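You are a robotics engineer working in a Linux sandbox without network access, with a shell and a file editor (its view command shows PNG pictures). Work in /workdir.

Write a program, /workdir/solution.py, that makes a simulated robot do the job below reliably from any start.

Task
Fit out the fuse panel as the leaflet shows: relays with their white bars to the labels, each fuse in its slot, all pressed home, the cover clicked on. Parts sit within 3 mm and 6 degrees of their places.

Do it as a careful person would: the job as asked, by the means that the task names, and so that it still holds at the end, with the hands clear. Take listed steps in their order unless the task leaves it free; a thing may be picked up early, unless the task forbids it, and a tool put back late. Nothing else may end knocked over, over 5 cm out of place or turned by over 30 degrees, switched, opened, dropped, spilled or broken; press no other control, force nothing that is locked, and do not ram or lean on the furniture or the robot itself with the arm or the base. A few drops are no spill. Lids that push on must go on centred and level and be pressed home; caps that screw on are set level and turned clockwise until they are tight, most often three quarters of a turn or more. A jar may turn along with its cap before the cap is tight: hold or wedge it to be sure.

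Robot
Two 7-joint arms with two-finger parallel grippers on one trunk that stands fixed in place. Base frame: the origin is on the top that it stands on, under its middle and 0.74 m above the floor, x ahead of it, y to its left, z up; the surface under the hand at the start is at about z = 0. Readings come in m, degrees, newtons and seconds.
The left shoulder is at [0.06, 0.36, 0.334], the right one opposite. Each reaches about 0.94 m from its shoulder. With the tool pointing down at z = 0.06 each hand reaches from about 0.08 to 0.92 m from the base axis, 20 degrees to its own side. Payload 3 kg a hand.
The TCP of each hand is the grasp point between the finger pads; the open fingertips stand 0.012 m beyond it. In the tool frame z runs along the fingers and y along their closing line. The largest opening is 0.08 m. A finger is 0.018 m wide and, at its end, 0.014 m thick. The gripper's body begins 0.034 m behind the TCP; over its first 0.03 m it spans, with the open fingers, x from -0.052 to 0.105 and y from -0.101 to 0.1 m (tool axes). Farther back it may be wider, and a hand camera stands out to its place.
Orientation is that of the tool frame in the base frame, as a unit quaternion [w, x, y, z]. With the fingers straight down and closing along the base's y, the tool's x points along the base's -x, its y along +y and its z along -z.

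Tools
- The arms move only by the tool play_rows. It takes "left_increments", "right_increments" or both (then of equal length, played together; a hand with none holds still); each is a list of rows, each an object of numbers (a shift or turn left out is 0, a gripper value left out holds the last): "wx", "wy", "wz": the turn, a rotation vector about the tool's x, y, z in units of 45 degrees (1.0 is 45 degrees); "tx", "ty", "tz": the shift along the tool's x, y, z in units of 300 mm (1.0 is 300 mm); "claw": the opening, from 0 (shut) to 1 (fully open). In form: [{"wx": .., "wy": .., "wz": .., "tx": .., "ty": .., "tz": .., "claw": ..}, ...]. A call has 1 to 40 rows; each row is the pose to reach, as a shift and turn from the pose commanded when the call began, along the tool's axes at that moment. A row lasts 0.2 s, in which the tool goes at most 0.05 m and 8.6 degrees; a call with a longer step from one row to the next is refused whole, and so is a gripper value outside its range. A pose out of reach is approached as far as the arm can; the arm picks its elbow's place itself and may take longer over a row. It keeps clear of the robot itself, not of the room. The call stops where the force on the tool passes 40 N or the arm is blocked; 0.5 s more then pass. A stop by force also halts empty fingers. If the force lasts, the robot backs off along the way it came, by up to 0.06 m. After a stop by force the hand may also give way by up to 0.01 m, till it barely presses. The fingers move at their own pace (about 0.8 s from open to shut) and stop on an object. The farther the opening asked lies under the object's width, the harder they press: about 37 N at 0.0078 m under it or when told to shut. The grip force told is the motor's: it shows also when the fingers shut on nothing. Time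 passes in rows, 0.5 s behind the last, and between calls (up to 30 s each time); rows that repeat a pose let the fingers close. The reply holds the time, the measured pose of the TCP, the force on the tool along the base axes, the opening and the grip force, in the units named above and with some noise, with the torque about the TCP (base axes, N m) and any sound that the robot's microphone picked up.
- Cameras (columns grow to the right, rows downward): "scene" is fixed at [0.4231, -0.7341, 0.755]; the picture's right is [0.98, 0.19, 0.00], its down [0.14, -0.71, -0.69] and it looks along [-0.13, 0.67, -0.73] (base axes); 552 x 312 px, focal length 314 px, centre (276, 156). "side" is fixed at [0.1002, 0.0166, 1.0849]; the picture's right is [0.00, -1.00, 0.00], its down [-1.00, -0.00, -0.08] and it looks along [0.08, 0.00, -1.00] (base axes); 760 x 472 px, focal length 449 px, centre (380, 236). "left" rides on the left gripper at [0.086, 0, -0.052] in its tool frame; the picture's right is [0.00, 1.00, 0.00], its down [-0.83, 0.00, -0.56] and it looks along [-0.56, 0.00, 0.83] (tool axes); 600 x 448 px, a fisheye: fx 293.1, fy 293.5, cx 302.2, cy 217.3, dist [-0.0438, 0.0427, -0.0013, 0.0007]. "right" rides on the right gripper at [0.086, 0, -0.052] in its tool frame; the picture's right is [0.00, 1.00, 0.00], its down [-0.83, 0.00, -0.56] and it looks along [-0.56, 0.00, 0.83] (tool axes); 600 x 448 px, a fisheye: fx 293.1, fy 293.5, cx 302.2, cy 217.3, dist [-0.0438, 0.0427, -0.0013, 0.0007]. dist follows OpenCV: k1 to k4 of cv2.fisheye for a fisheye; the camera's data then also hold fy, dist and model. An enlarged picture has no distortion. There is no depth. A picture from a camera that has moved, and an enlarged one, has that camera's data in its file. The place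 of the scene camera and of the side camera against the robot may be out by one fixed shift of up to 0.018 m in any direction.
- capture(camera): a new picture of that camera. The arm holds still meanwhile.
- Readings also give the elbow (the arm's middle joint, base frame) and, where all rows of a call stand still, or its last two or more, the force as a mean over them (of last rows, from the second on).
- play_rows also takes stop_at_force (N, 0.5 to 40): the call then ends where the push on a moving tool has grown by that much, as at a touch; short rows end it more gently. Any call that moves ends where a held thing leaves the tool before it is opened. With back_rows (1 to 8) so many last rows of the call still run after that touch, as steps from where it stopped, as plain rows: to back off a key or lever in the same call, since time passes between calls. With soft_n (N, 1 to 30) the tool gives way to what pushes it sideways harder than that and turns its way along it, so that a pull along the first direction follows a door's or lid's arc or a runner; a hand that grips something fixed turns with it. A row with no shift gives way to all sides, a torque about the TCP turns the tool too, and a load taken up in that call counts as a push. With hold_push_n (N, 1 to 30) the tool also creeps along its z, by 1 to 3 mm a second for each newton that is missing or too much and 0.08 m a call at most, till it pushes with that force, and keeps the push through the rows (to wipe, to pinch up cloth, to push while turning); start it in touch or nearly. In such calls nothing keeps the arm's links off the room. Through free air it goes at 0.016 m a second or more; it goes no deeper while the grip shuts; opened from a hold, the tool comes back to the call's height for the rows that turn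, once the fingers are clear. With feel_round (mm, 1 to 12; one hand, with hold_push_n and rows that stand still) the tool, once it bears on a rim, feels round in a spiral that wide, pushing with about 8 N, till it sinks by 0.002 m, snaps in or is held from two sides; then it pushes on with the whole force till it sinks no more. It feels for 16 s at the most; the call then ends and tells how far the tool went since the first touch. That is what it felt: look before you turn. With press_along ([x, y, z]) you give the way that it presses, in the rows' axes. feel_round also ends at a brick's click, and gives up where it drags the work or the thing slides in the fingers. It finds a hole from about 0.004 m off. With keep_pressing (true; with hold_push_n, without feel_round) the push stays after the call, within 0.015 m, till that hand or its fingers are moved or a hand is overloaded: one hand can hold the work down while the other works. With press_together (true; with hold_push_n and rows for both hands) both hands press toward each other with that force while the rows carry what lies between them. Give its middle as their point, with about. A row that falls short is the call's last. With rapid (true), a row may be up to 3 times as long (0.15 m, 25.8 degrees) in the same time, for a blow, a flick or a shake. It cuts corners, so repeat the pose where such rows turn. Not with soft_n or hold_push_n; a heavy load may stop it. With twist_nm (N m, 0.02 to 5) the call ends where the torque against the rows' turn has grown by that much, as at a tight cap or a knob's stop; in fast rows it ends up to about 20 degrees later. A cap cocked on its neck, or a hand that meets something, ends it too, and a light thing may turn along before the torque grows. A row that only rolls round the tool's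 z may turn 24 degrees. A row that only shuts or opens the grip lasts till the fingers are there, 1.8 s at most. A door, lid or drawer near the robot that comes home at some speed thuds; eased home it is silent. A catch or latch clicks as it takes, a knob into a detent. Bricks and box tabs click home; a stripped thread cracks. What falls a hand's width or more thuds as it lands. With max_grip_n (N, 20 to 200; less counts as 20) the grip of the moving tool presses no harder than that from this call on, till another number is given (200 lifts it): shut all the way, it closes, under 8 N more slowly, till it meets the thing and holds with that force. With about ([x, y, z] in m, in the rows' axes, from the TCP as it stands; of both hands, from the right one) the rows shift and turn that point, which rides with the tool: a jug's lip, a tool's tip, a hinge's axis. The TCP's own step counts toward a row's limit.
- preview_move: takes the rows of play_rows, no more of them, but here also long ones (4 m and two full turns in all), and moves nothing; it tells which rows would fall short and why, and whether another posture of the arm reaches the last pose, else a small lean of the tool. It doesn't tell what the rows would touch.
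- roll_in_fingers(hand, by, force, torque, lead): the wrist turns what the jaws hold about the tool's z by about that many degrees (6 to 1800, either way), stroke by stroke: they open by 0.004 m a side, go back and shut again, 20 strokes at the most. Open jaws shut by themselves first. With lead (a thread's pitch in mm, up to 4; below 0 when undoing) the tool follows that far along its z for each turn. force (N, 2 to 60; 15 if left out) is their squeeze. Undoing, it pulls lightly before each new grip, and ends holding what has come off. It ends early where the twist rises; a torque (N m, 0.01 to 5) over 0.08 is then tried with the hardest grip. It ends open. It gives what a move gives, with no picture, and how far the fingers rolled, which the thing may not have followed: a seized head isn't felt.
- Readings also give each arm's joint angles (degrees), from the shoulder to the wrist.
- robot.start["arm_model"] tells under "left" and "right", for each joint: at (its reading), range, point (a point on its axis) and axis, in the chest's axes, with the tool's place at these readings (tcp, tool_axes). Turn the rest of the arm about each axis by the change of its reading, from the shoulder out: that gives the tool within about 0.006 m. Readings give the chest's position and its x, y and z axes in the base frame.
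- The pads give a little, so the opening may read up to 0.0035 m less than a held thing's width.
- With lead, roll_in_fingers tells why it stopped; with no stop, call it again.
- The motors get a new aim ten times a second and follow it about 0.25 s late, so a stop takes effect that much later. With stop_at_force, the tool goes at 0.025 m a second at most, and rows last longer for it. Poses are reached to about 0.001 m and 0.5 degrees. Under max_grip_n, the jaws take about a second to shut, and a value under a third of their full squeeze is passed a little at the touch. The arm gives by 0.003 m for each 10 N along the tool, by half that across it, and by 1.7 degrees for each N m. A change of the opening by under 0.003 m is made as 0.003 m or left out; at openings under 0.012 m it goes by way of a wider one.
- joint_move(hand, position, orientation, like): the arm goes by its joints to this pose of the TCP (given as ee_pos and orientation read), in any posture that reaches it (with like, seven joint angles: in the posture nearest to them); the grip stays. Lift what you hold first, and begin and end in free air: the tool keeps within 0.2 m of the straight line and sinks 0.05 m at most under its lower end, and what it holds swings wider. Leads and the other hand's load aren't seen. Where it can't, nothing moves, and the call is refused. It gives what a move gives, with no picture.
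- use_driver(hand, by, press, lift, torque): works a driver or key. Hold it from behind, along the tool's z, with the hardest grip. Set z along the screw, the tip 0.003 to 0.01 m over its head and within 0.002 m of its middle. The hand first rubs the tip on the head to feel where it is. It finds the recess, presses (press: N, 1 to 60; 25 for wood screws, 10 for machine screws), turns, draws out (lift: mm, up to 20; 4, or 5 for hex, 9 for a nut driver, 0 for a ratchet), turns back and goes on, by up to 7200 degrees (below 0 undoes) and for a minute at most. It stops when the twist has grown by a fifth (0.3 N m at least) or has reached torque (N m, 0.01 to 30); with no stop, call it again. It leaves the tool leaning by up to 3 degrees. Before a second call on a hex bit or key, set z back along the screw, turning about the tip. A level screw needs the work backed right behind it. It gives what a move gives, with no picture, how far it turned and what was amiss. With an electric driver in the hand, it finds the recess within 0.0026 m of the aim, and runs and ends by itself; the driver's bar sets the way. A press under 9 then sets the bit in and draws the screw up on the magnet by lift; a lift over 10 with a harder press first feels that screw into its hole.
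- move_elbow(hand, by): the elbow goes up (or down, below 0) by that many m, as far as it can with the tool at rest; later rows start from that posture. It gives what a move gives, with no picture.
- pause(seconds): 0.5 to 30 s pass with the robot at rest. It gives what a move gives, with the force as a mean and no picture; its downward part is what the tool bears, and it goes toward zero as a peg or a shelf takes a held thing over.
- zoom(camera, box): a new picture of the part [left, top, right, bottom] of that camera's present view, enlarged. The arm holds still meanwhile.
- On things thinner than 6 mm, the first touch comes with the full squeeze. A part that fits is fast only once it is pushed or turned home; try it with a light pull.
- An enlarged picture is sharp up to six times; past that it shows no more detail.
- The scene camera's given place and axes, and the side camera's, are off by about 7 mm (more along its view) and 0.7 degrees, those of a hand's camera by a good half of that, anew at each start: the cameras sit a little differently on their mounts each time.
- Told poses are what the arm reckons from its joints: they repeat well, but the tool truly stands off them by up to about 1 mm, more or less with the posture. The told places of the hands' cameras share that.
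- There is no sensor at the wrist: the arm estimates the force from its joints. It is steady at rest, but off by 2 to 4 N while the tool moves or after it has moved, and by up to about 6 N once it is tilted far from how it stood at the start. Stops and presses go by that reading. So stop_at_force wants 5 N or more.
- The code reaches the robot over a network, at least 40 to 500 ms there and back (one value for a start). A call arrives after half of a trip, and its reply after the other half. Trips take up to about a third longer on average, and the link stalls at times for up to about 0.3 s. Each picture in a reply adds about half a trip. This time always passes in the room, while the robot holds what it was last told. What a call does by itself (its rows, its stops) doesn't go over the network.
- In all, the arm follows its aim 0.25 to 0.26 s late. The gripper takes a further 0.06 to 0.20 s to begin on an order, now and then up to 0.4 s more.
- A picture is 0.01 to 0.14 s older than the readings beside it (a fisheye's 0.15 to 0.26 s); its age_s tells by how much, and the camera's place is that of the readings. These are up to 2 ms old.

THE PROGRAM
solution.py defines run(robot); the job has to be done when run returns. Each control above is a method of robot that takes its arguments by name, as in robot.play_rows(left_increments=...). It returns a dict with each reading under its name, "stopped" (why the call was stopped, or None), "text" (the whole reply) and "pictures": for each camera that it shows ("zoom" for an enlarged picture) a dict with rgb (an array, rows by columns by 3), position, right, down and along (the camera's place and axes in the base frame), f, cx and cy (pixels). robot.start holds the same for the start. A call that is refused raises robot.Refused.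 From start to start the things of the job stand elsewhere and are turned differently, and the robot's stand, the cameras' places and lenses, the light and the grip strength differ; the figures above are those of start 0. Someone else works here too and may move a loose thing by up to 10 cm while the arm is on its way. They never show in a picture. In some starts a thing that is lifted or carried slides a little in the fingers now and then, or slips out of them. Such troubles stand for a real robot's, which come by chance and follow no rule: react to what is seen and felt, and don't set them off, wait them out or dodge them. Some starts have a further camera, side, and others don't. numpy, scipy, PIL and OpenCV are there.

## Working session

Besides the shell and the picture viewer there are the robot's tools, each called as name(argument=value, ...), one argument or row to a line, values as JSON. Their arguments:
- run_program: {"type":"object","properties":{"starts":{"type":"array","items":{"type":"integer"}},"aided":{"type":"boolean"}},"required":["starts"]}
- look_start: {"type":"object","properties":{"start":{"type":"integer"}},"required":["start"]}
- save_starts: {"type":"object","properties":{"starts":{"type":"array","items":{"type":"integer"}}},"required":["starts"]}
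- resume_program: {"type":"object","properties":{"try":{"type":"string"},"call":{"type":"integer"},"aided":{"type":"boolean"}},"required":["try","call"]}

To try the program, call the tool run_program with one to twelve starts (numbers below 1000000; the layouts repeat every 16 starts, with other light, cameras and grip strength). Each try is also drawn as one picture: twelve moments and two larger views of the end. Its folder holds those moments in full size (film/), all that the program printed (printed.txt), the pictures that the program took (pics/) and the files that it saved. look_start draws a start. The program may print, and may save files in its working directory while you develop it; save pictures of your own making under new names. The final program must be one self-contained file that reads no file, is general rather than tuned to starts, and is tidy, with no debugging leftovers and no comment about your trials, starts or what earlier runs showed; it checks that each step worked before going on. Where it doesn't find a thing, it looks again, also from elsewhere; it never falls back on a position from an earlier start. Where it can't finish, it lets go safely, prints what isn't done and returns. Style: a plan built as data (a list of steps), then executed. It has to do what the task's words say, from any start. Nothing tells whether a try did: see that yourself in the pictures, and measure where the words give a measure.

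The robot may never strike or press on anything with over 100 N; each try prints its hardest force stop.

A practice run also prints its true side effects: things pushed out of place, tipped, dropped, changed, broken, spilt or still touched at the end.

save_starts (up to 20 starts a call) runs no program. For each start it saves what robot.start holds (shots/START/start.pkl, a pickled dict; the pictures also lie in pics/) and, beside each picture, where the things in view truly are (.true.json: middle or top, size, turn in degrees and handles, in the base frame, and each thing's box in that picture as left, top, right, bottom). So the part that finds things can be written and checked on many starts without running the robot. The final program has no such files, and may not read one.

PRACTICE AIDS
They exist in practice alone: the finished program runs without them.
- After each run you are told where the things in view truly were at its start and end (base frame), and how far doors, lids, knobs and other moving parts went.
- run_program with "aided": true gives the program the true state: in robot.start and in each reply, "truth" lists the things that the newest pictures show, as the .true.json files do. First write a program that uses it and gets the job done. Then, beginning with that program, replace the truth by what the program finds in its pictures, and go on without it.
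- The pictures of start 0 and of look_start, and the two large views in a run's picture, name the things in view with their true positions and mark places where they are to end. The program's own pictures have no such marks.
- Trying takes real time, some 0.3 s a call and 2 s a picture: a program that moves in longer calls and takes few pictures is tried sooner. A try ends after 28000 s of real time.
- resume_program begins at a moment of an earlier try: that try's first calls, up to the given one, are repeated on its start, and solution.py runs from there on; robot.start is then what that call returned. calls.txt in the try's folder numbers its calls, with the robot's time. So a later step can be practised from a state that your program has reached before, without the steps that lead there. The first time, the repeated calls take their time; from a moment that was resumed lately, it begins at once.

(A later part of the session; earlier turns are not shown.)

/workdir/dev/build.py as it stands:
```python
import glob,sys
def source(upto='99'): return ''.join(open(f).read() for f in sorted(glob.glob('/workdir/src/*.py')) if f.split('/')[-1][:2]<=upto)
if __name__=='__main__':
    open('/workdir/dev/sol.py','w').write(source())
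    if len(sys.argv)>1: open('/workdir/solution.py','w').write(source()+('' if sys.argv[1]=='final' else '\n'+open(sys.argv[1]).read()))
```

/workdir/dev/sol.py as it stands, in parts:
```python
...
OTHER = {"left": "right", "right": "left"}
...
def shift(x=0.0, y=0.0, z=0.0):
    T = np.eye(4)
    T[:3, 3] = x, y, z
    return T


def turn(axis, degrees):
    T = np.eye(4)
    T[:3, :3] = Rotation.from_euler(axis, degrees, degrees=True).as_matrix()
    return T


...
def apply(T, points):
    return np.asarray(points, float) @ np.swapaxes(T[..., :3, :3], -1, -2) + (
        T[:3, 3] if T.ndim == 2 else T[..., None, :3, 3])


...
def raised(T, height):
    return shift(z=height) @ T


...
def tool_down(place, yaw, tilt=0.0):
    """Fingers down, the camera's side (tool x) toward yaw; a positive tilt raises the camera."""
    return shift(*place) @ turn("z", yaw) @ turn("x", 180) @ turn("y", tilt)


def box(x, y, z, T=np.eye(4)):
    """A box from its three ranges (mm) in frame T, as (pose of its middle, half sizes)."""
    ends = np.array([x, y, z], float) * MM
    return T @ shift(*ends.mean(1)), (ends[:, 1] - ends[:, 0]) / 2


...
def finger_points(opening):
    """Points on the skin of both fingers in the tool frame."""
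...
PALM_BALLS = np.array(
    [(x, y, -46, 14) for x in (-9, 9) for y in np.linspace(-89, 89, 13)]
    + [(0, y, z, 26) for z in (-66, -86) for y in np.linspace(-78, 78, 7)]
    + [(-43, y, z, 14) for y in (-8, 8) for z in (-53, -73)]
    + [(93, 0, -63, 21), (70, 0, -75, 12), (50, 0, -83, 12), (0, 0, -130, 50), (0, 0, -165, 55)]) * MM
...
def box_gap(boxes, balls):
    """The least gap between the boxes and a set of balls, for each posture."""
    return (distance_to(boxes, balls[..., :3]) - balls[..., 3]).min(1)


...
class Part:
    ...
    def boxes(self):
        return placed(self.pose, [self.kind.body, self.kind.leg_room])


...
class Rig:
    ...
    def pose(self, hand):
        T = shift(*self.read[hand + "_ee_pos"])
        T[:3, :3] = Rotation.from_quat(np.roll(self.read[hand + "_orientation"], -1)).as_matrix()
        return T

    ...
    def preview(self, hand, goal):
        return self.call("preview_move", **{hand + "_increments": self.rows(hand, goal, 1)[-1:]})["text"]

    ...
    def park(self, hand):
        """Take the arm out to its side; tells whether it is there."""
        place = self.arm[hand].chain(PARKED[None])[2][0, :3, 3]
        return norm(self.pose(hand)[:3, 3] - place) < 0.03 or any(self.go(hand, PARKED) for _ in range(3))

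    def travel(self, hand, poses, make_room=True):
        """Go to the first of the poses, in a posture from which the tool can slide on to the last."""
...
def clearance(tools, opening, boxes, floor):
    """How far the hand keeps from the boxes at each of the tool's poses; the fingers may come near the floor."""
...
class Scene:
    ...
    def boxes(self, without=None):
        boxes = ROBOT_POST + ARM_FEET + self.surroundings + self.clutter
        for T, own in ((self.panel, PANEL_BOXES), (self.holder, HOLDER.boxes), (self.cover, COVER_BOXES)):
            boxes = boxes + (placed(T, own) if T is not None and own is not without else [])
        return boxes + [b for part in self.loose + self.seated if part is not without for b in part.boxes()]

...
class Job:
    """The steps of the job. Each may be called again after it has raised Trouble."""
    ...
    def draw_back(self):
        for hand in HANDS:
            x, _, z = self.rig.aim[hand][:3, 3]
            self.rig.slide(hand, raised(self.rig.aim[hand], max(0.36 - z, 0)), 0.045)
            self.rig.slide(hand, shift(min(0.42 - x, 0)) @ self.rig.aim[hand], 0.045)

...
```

View /workdir/v/a.png

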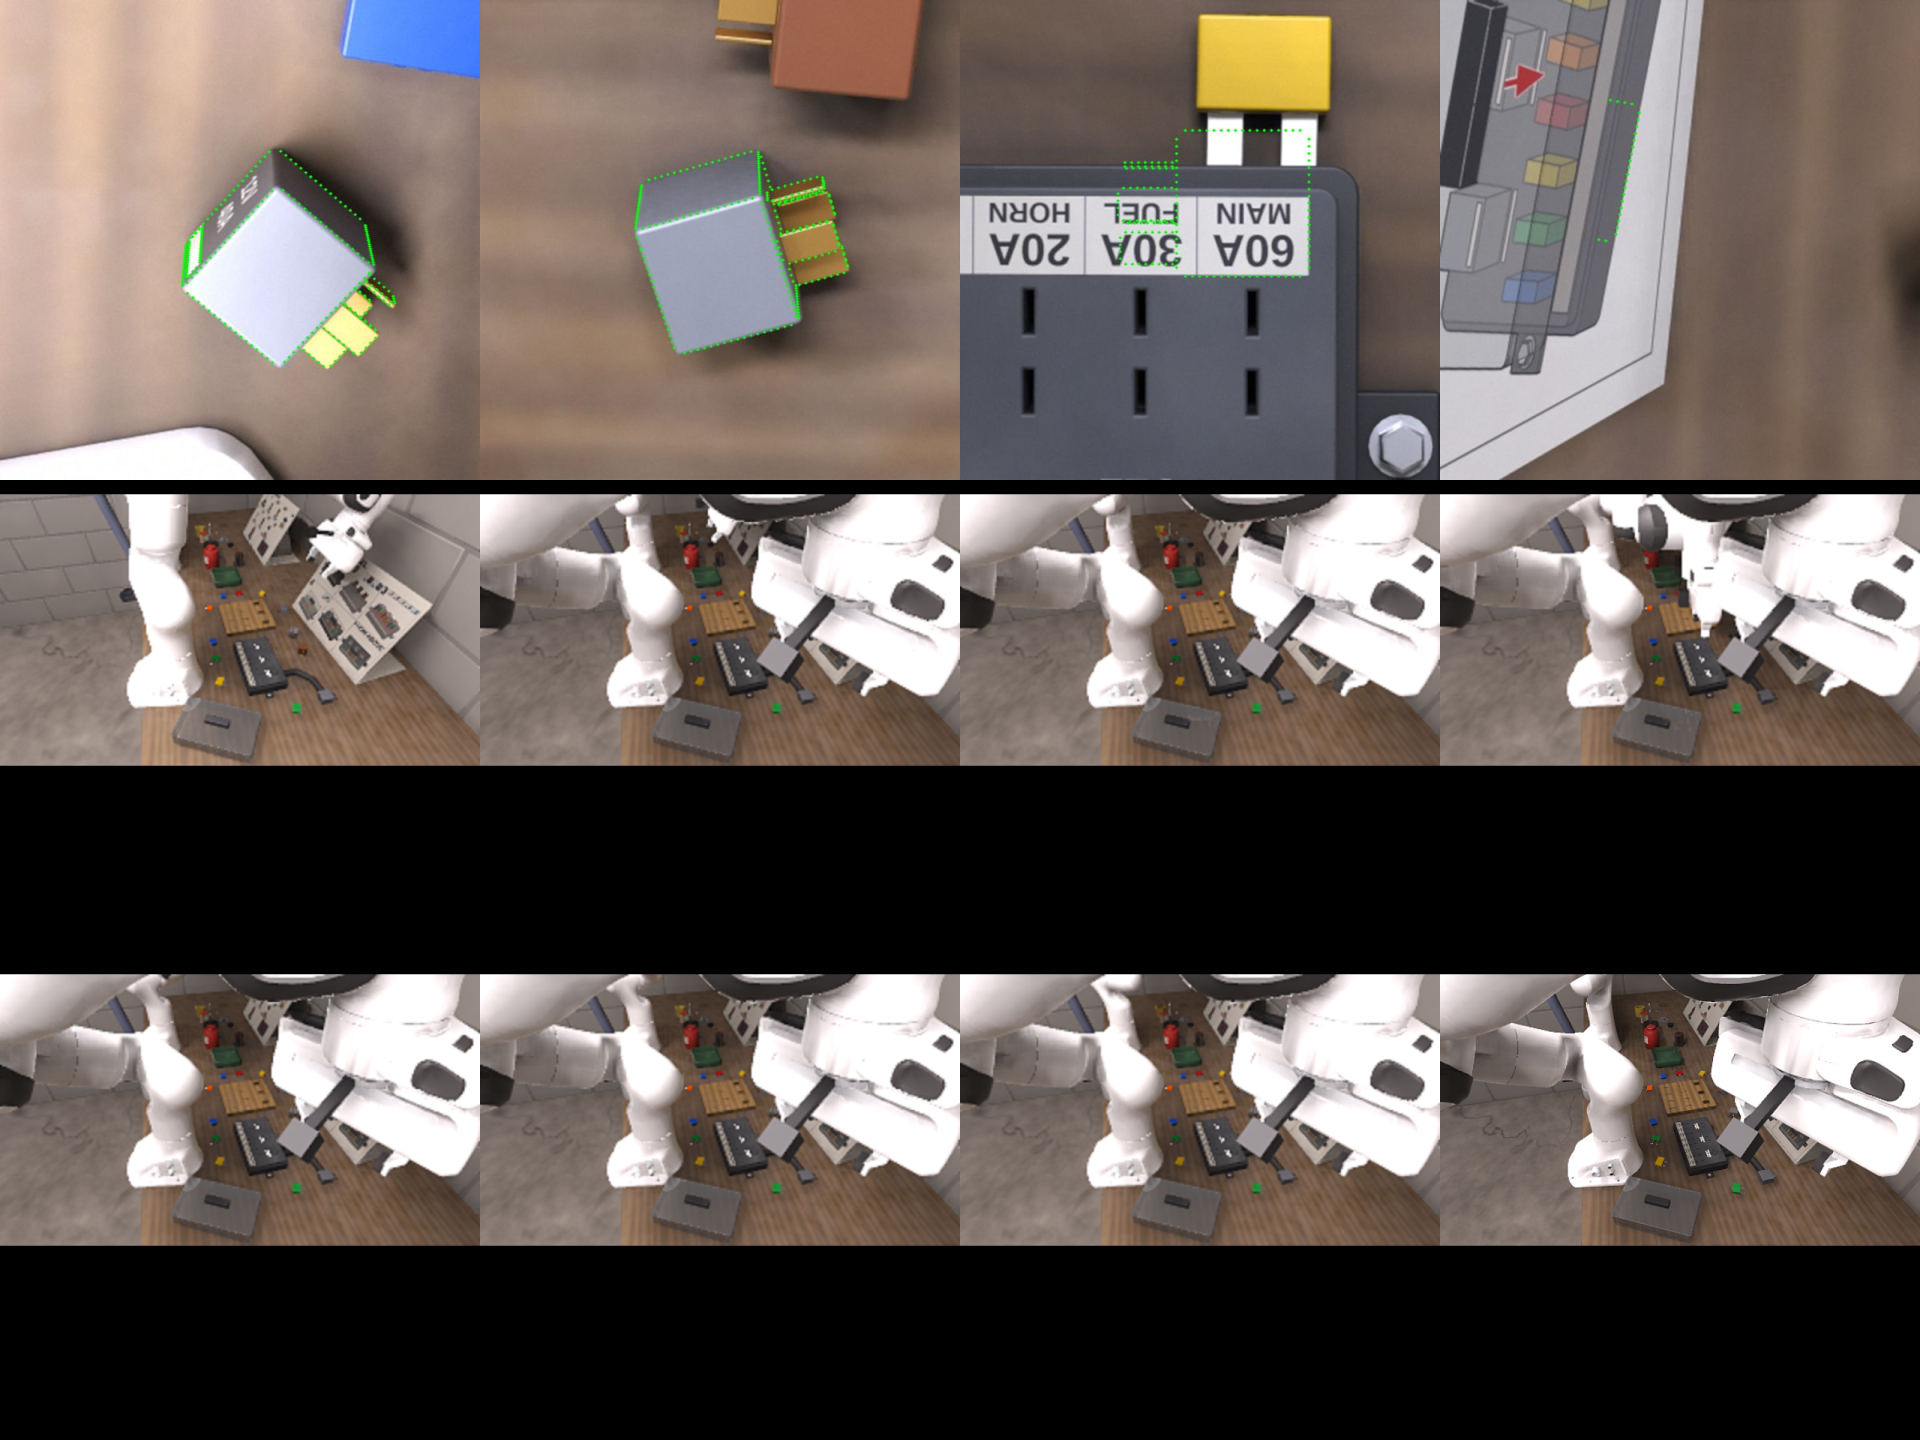

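```bash
cd /workdir/dev && cat > t_g3.py <<'EOF'
from t_g import *
MM=0.001
J=job(12); p=[p for p in J.scene.loose if p.colour=='yellow' and p.pose[0,3]<0.25][0]; boxes=J.scene.boxes(p); out=[]
tip=S.finger_points(0); tip=tip[tip[:,2]>11*MM]
for yaw in range(0,360,15):
  for tilt in range(-45,46,15):
    for roll in (-15,0,15):
        R=S.tool_down((0,0,0),yaw,tilt)@S.turn('x',roll); P=S.apply(R,tip); low=P[P[:,2]<P[:,2].min()+0.5*MM].mean(0)
        best=None
        for off in ((0,0),(7,0),(5,-5),(5,5),(0,-7),(0,7),(-7,0)):
            T=S.shift(*(p.pose[:3,3]+[off[0]*MM,off[1]*MM,4.5*MM]-low))@R
            c=S.clearance(T[None],0,boxes,0)[0]
            if c>1*MM:
                feet=S.box_gap(S.ARM_FEET,np.c_[S.apply(T,S.PALM_BALLS[:,:3]),S.PALM_BALLS[:,3]][None])[0]
                if best is None or feet>best[0]: best=(feet,c,T)
        if best: out.append((yaw,tilt,roll,*best))
print(len(out))
for o in sorted(out,key=lambda o:-o[3])[:25]: print(o[:3],'feet %.3f clear %.3f'%o[3:5])
open('/workdir/dev/e_y.py','w').write('Q=%r\n'%[(o[:3],round(o[3],4),o[5].round(5).tolist()) for o in out]+'''
def DEBUG(*a): pass
def run(robot):
    import pickle
    job=Job(robot); rig=job.rig; job.draw_back(); out=[]
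    job.scene.surroundings=[box((570,900),(-900,900),(0,280)),box((0,900),(-900,900),(0,70))]
    for h,T0 in (('right',tool_down((0.33,-0.36,0.13),0,-15)),('left',tool_down((0.3,-0.3,0.13),0,-15))):
        rig.park(OTHER[h]); rig.travel(h,[T0],make_room=False)
        for a,feet,T in Q:
            out.append((h,a,feet,rig.preview(h,np.array(T)),rig.preview(h,raised(np.array(T),0.05))))
    pickle.dump(out,open('prev.pkl','wb'))
''')
EOF
python3 t_g3.py && cd .. && python3 dev/build.py dev/e_y.py
```

```text
36
(210, 30, -15) feet 0.020 clear 0.003
(15, -15, 15) feet 0.020 clear 0.005
(315, -15, 0) feet 0.019 clear 0.004
(330, -15, -15) feet 0.018 clear 0.005
(15, -15, 0) feet 0.017 clear 0.004
(345, -15, -15) feet 0.017 clear 0.005
(0, -15, 15) feet 0.017 clear 0.004
(345, -15, 0) feet 0.016 clear 0.004
(330, -15, 0) feet 0.016 clear 0.004
(0, -15, 0) feet 0.015 clear 0.004
(300, -30, 0) feet 0.015 clear 0.002
(120, 30, 0) feet 0.015 clear 0.002
(0, -15, -15) feet 0.015 clear 0.005
(15, 0, 15) feet 0.014 clear 0.009
(210, 30, 0) feet 0.014 clear 0.003
(345, -15, 15) feet 0.013 clear 0.001
(195, 30, -15) feet 0.011 clear 0.001
(30, -15, 15) feet 0.010 clear 0.005
(210, 15, -15) feet 0.010 clear 0.005
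(15, -15, -15) feet 0.009 clear 0.005
(330, 0, -15) feet 0.009 clear 0.006
(315, 0, 0) feet 0.008 clear 0.006
(15, 0, 0) feet 0.008 clear 0.006
(315, -15, -15) feet 0.008 clear 0.003
(330, 0, 0) feet 0.007 clear 0.005
```

run_program(
  starts=[12],
  aided=true,
)

```text
start 12: the program ran to its end; ended at 63 s after 155 calls; force stops 0; side effects: none; picture: runs/022_start12/film.png
truly, at the start (base frame, m): blue fuse middle [0.284, 0.042, 0.004], turned -5.0 degrees; green fuse middle [0.181, -0.311, 0.004], turned -119.0 degrees; yellow fuse middle [0.45, 0.018, 0.004], turned 138.0 degrees; red fuse middle [0.349, 0.053, 0.004], turned -85.0 degrees; orange fuse middle [0.203, -0.025, 0.004], turned 164.0 degrees; yellow fuse middle [0.183, -0.404, 0.004], turned -30.0 degrees; blue fuse middle [0.195, -0.222, 0.004], turned 12.0 degrees; green fuse middle [0.373, -0.548, 0.004], turned -23.0 degrees; grey relay middle [0.472, -0.264, 0.014], turned -121.0 degrees; grey relay middle [0.482, -0.122, 0.014], turned 168.0 degrees; brown relay middle [0.471, -0.348, 0.014], turned -114.0 degrees; clear fuse panel cover middle [0.142, -0.559, 0.03], turned 151.0 degrees; fuse panel leaflet middle [0.649, -0.295, 0.133], turned -85.0 degrees; green scrap tray middle [0.32, 0.175, 0.018], turned -90.0 degrees; dirty paper filter middle [0.415, 0.31, 0.028], turned -90.0 degrees; wooden fuse holder middle [0.335, -0.12, 0.009], turned -90.0 degrees
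truly, at the end (base frame, m): blue fuse middle [0.284, 0.042, 0.004], turned -5.0 degrees; green fuse middle [0.181, -0.311, 0.004], turned -119.0 degrees; yellow fuse middle [0.45, 0.018, 0.004], turned 138.0 degrees; red fuse middle [0.349, 0.053, 0.004], turned -85.0 degrees; orange fuse middle [0.203, -0.025, 0.004], turned 164.0 degrees; yellow fuse middle [0.183, -0.404, 0.004], turned -30.0 degrees; blue fuse middle [0.195, -0.222, 0.004], turned 12.0 degrees; green fuse middle [0.373, -0.548, 0.004], turned -23.0 degrees; grey relay middle [0.472, -0.264, 0.014], turned -121.0 degrees; grey relay middle [0.482, -0.122, 0.014], turned 168.0 degrees; brown relay middle [0.471, -0.348, 0.014], turned -114.0 degrees; clear fuse panel cover middle [0.142, -0.559, 0.03], turned 151.0 degrees; wooden fuse holder middle [0.335, -0.12, 0.009], turned -90.0 degrees; fuse panel leaflet middle [0.649, -0.295, 0.133], turned -85.0 degrees
```

```bash
cd /workdir && python3 dev/build.py dev/dbg.py && wc -l src/* solution.py && ls runs | tail -8 && cat dev/e_y.py
```

```text
    31 src/00_head.py
   118 src/10_geom.py
   113 src/20_robot.py
   196 src/30_see.py
   137 src/35_things.py
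   129 src/37_chart.py
   262 src/40_rig.py
   102 src/45_grasp.py
   378 src/50_scene.py
   640 src/60_job.py
  2158 solution.py
  4264 total
018_start3
019_start0
020_start0
021_start49
021_start53
021_start58
021_start60
022_start12
Q=[((0, -15, -15), np.float64(0.0152), [[0.96593, 0.06699, -0.25, 0.18002], [-0.0, -0.96593, -0.25882, -0.41172], [-0.25882, 0.25, -0.93301, 0.02609], [0.0, 0.0, 0.0, 1.0]]), ((0, -15, 0), np.float64(0.0155), [[0.96593, 0.0, -0.25882, 0.17916], [-0.0, -1.0, -0.0, -0.40082], [-0.25882, 0.0, -0.96593, 0.02286], [0.0, 0.0, 0.0, 1.0]]), ((0, -15, 15), np.float64(0.0168), [[0.96593, -0.06699, -0.25, 0.18002], [-0.0, -0.96593, 0.25882, -0.38992], [-0.25882, -0.25, -0.93301, 0.02609], [0.0, 0.0, 0.0, 1.0]]), ((0, 0, -15), np.float64(0.0055), [[1.0, 0.0, 0.0, 0.1845], [0.0, -0.96593, -0.25882, -0.41172], [0.0, 0.25882, -0.96593, 0.02434], [0.0, 0.0, 0.0, 1.0]]), ((0, 0, 0), np.float64(0.0057), [[1.0, 0.0, 0.0, 0.1845], [0.0, -1.0, -0.0, -0.40082], [0.0, 0.0, -1.0, 0.021], [0.0, 0.0, 0.0, 1.0]]), ((0, 0, 15), np.float64(0.0064), [[1.0, 0.0, 0.0, 0.1845], [0.0, -0.96593, 0.25882, -0.38992], [0.0, -0.25882, -0.96593, 0.02434], [0.0, 0.0, 0.0, 1.0]]), ((15, -15, -15), np.float64(0.0092), [[0.93301, 0.3147, -0.17449, 0.183], [0.25, -0.91568, -0.3147, -0.41251], [-0.25882, 0.25, -0.93301, 0.02609], [0.0, 0.0, 0.0, 1.0]]), ((15, -15, 0), np.float64(0.0172), [[0.93301, 0.25882, -0.25, 0.17734], [0.25, -0.96593, -0.06699, -0.4072], [-0.25882, 0.0, -0.96593, 0.02286], [0.0, 0.0, 0.0, 1.0]]), ((15, -15, 15), np.float64(0.0202), [[0.93301, 0.1853, -0.30847, 0.17535], [0.25, -0.95035, 0.1853, -0.39645], [-0.25882, -0.25, -0.93301, 0.02609], [0.0, 0.0, 0.0, 1.0]]), ((15, 0, 0), np.float64(0.0084), [[0.96593, 0.25882, 0.0, 0.1845], [0.25882, -0.96593, -0.0, -0.40082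], [0.0, 0.0, -1.0, 0.021], [0.0, 0.0, 0.0, 1.0]]), ((15, 0, 15), np.float64(0.0144), [[0.96593, 0.25, -0.06699, 0.17968], [0.25882, -0.93301, 0.25, -0.39529], [0.0, -0.25882, -0.96593, 0.02434], [0.0, 0.0, 0.0, 1.0]]), ((30, -15, 0), np.float64(0.0034), [[0.83652, 0.5, -0.22414, 0.17787], [0.48296, -0.86603, -0.12941, -0.39849], [-0.25882, 0.0, -0.96593, 0.02286], [0.0, 0.0, 0.0, 1.0]]), ((30, -15, 15), np.float64(0.0102), [[0.83652, 0.42495, -0.34592, 0.17517], [0.48296, -0.87001, 0.09914, -0.39362], [-0.25882, -0.25, -0.93301, 0.02609], [0.0, 0.0, 0.0, 1.0]]), ((120, 30, 0), np.float64(0.0154), [[-0.43301, 0.86603, -0.25, 0.18371], [0.75, 0.5, 0.43301, -0.39945], [0.5, 0.0, -0.86603, 0.02377], [0.0, 0.0, 0.0, 1.0]]), ((135, 30, 0), np.float64(0.0037), [[-0.61237, 0.70711, -0.35355, 0.18139], [0.61237, 0.70711, 0.35355, -0.3947], [0.5, 0.0, -0.86603, 0.02377], [0.0, 0.0, 0.0, 1.0]]), ((195, 30, -15), np.float64(0.0109), [[-0.83652, -0.125, -0.53349, 0.17977], [-0.22414, 0.96651, 0.125, -0.39527], [0.5, 0.22414, -0.83652, 0.02666], [0.0, 0.0, 0.0, 1.0]]), ((195, 30, 0), np.float64(0.0068), [[-0.83652, -0.25882, -0.48296, 0.18098], [-0.22414, 0.96593, -0.12941, -0.40623], [0.5, 0.0, -0.86603, 0.02377], [0.0, 0.0, 0.0, 1.0]]), ((195, 30, 15), np.float64(0.0044), [[-0.83652, -0.375, -0.39952, 0.18542], [-0.22414, 0.89952, -0.375, -0.41632], [0.5, -0.22414, -0.83652, 0.02666], [0.0, 0.0, 0.0, 1.0]]), ((210, 15, -15), np.float64(0.0102), [[-0.83652, -0.42495, -0.34592, 0.17517], [-0.48296, 0.87001, 0.09914, -0.39362], [0.25882, 0.25, -0.93301, 0.02609], [0.0, 0.0, 0.0, 1.0]]), ((210, 15, 0), np.float64(0.0034), [[-0.83652, -0.5, -0.22414, 0.17787], [-0.48296, 0.86603, -0.12941, -0.39849], [0.25882, 0.0, -0.96593, 0.02286], [0.0, 0.0, 0.0, 1.0]]), ((210, 30, -15), np.float64(0.0203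), [[-0.75, -0.37089, -0.54767, 0.17214], [-0.43301, 0.90122, -0.01734, -0.39833], [0.5, 0.22414, -0.83652, 0.02666], [0.0, 0.0, 0.0, 1.0]]), ((210, 30, 0), np.float64(0.0137), [[-0.75, -0.5, -0.43301, 0.18314], [-0.43301, 0.86603, -0.25, -0.40161], [0.5, 0.0, -0.86603, 0.02377], [0.0, 0.0, 0.0, 1.0]]), ((300, -30, 0), np.float64(0.0154), [[0.43301, -0.86603, -0.25, 0.18371], [-0.75, -0.5, 0.43301, -0.39945], [-0.5, 0.0, -0.86603, 0.02377], [0.0, 0.0, 0.0, 1.0]]), ((300, -15, 0), np.float64(0.0054), [[0.48296, -0.86603, -0.12941, 0.17983], [-0.83652, -0.5, 0.22414, -0.40119], [-0.25882, 0.0, -0.96593, 0.02286], [0.0, 0.0, 0.0, 1.0]]), ((315, -15, -15), np.float64(0.0082), [[0.68301, -0.63565, -0.35979, 0.15963], [-0.68301, -0.73038, -0.00624, -0.40536], [-0.25882, 0.25, -0.93301, 0.02609], [0.0, 0.0, 0.0, 1.0]]), ((315, -15, 0), np.float64(0.0194), [[0.68301, -0.70711, -0.18301, 0.18072], [-0.68301, -0.70711, 0.18301, -0.39704], [-0.25882, 0.0, -0.96593, 0.02286], [0.0, 0.0, 0.0, 1.0]]), ((315, 0, 0), np.float64(0.0084), [[0.70711, -0.70711, -0.0, 0.1845], [-0.70711, -0.70711, -0.0, -0.40082], [0.0, 0.0, -1.0, 0.021], [0.0, 0.0, 0.0, 1.0]]), ((330, -15, -15), np.float64(0.0181), [[0.83652, -0.42495, -0.34592, 0.17517], [-0.48296, -0.87001, -0.09914, -0.40802], [-0.25882, 0.25, -0.93301, 0.02609], [0.0, 0.0, 0.0, 1.0]]), ((330, -15, 0), np.float64(0.0158), [[0.83652, -0.5, -0.22414, 0.17987], [-0.48296, -0.86603, 0.12941, -0.39815], [-0.25882, 0.0, -0.96593, 0.02286], [0.0, 0.0, 0.0, 1.0]]), ((330, 0, -15), np.float64(0.0088), [[0.86603, -0.48296, -0.12941, 0.17905], [-0.5, -0.83652, -0.22414, -0.41026], [0.0, 0.25882, -0.96593, 0.02434], [0.0, 0.0, 0.0, 1.0]]), ((330, 0, 0), np.float64(0.0073), [[0.86603, -0.5, -0.0, 0.1845], [-0.5, -0.86603, -0.0, -0.40082], [0.0, 0.0,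 -1.0, 0.021], [0.0, 0.0, 0.0, 1.0]]), ((345, -15, -15), np.float64(0.017), [[0.93301, -0.1853, -0.30847, 0.17735], [-0.25, -0.95035, -0.1853, -0.41019], [-0.25882, 0.25, -0.93301, 0.02609], [0.0, 0.0, 0.0, 1.0]]), ((345, -15, 0), np.float64(0.0163), [[0.93301, -0.25882, -0.25, 0.17734], [-0.25, -0.96593, 0.06699, -0.40444], [-0.25882, 0.0, -0.96593, 0.02286], [0.0, 0.0, 0.0, 1.0]]), ((345, -15, 15), np.float64(0.0127), [[0.93301, -0.3147, -0.17449, 0.181], [-0.25, -0.91568, 0.3147, -0.38413], [-0.25882, -0.25, -0.93301, 0.02609], [0.0, 0.0, 0.0, 1.0]]), ((345, 0, -15), np.float64(0.0062), [[0.96593, -0.25, -0.06699, 0.18168], [-0.25882, -0.93301, -0.25, -0.41135], [0.0, 0.25882, -0.96593, 0.02434], [0.0, 0.0, 0.0, 1.0]]), ((345, 0, 0), np.float64(0.007), [[0.96593, -0.25882, -0.0, 0.1825], [-0.25882, -0.96593, -0.0, -0.40582], [0.0, 0.0, -1.0, 0.021], [0.0, 0.0, 0.0, 1.0]])]

def DEBUG(*a): pass
def run(robot):
    import pickle
    job=Job(robot); rig=job.rig; job.draw_back(); out=[]
    job.scene.surroundings=[box((570,900),(-900,900),(0,280)),box((0,900),(-900,900),(0,70))]
    for h,T0 in (('right',tool_down((0.33,-0.36,0.13),0,-15)),('left',tool_down((0.3,-0.3,0.13),0,-15))):
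        rig.park(OTHER[h]); rig.travel(h,[T0],make_room=False)
        for a,feet,T in Q:
            out.append((h,a,feet,rig.preview(h,np.array(T)),rig.preview(h,raised(np.array(T),0.05))))
    pickle.dump(out,open('prev.pkl','wb'))
```

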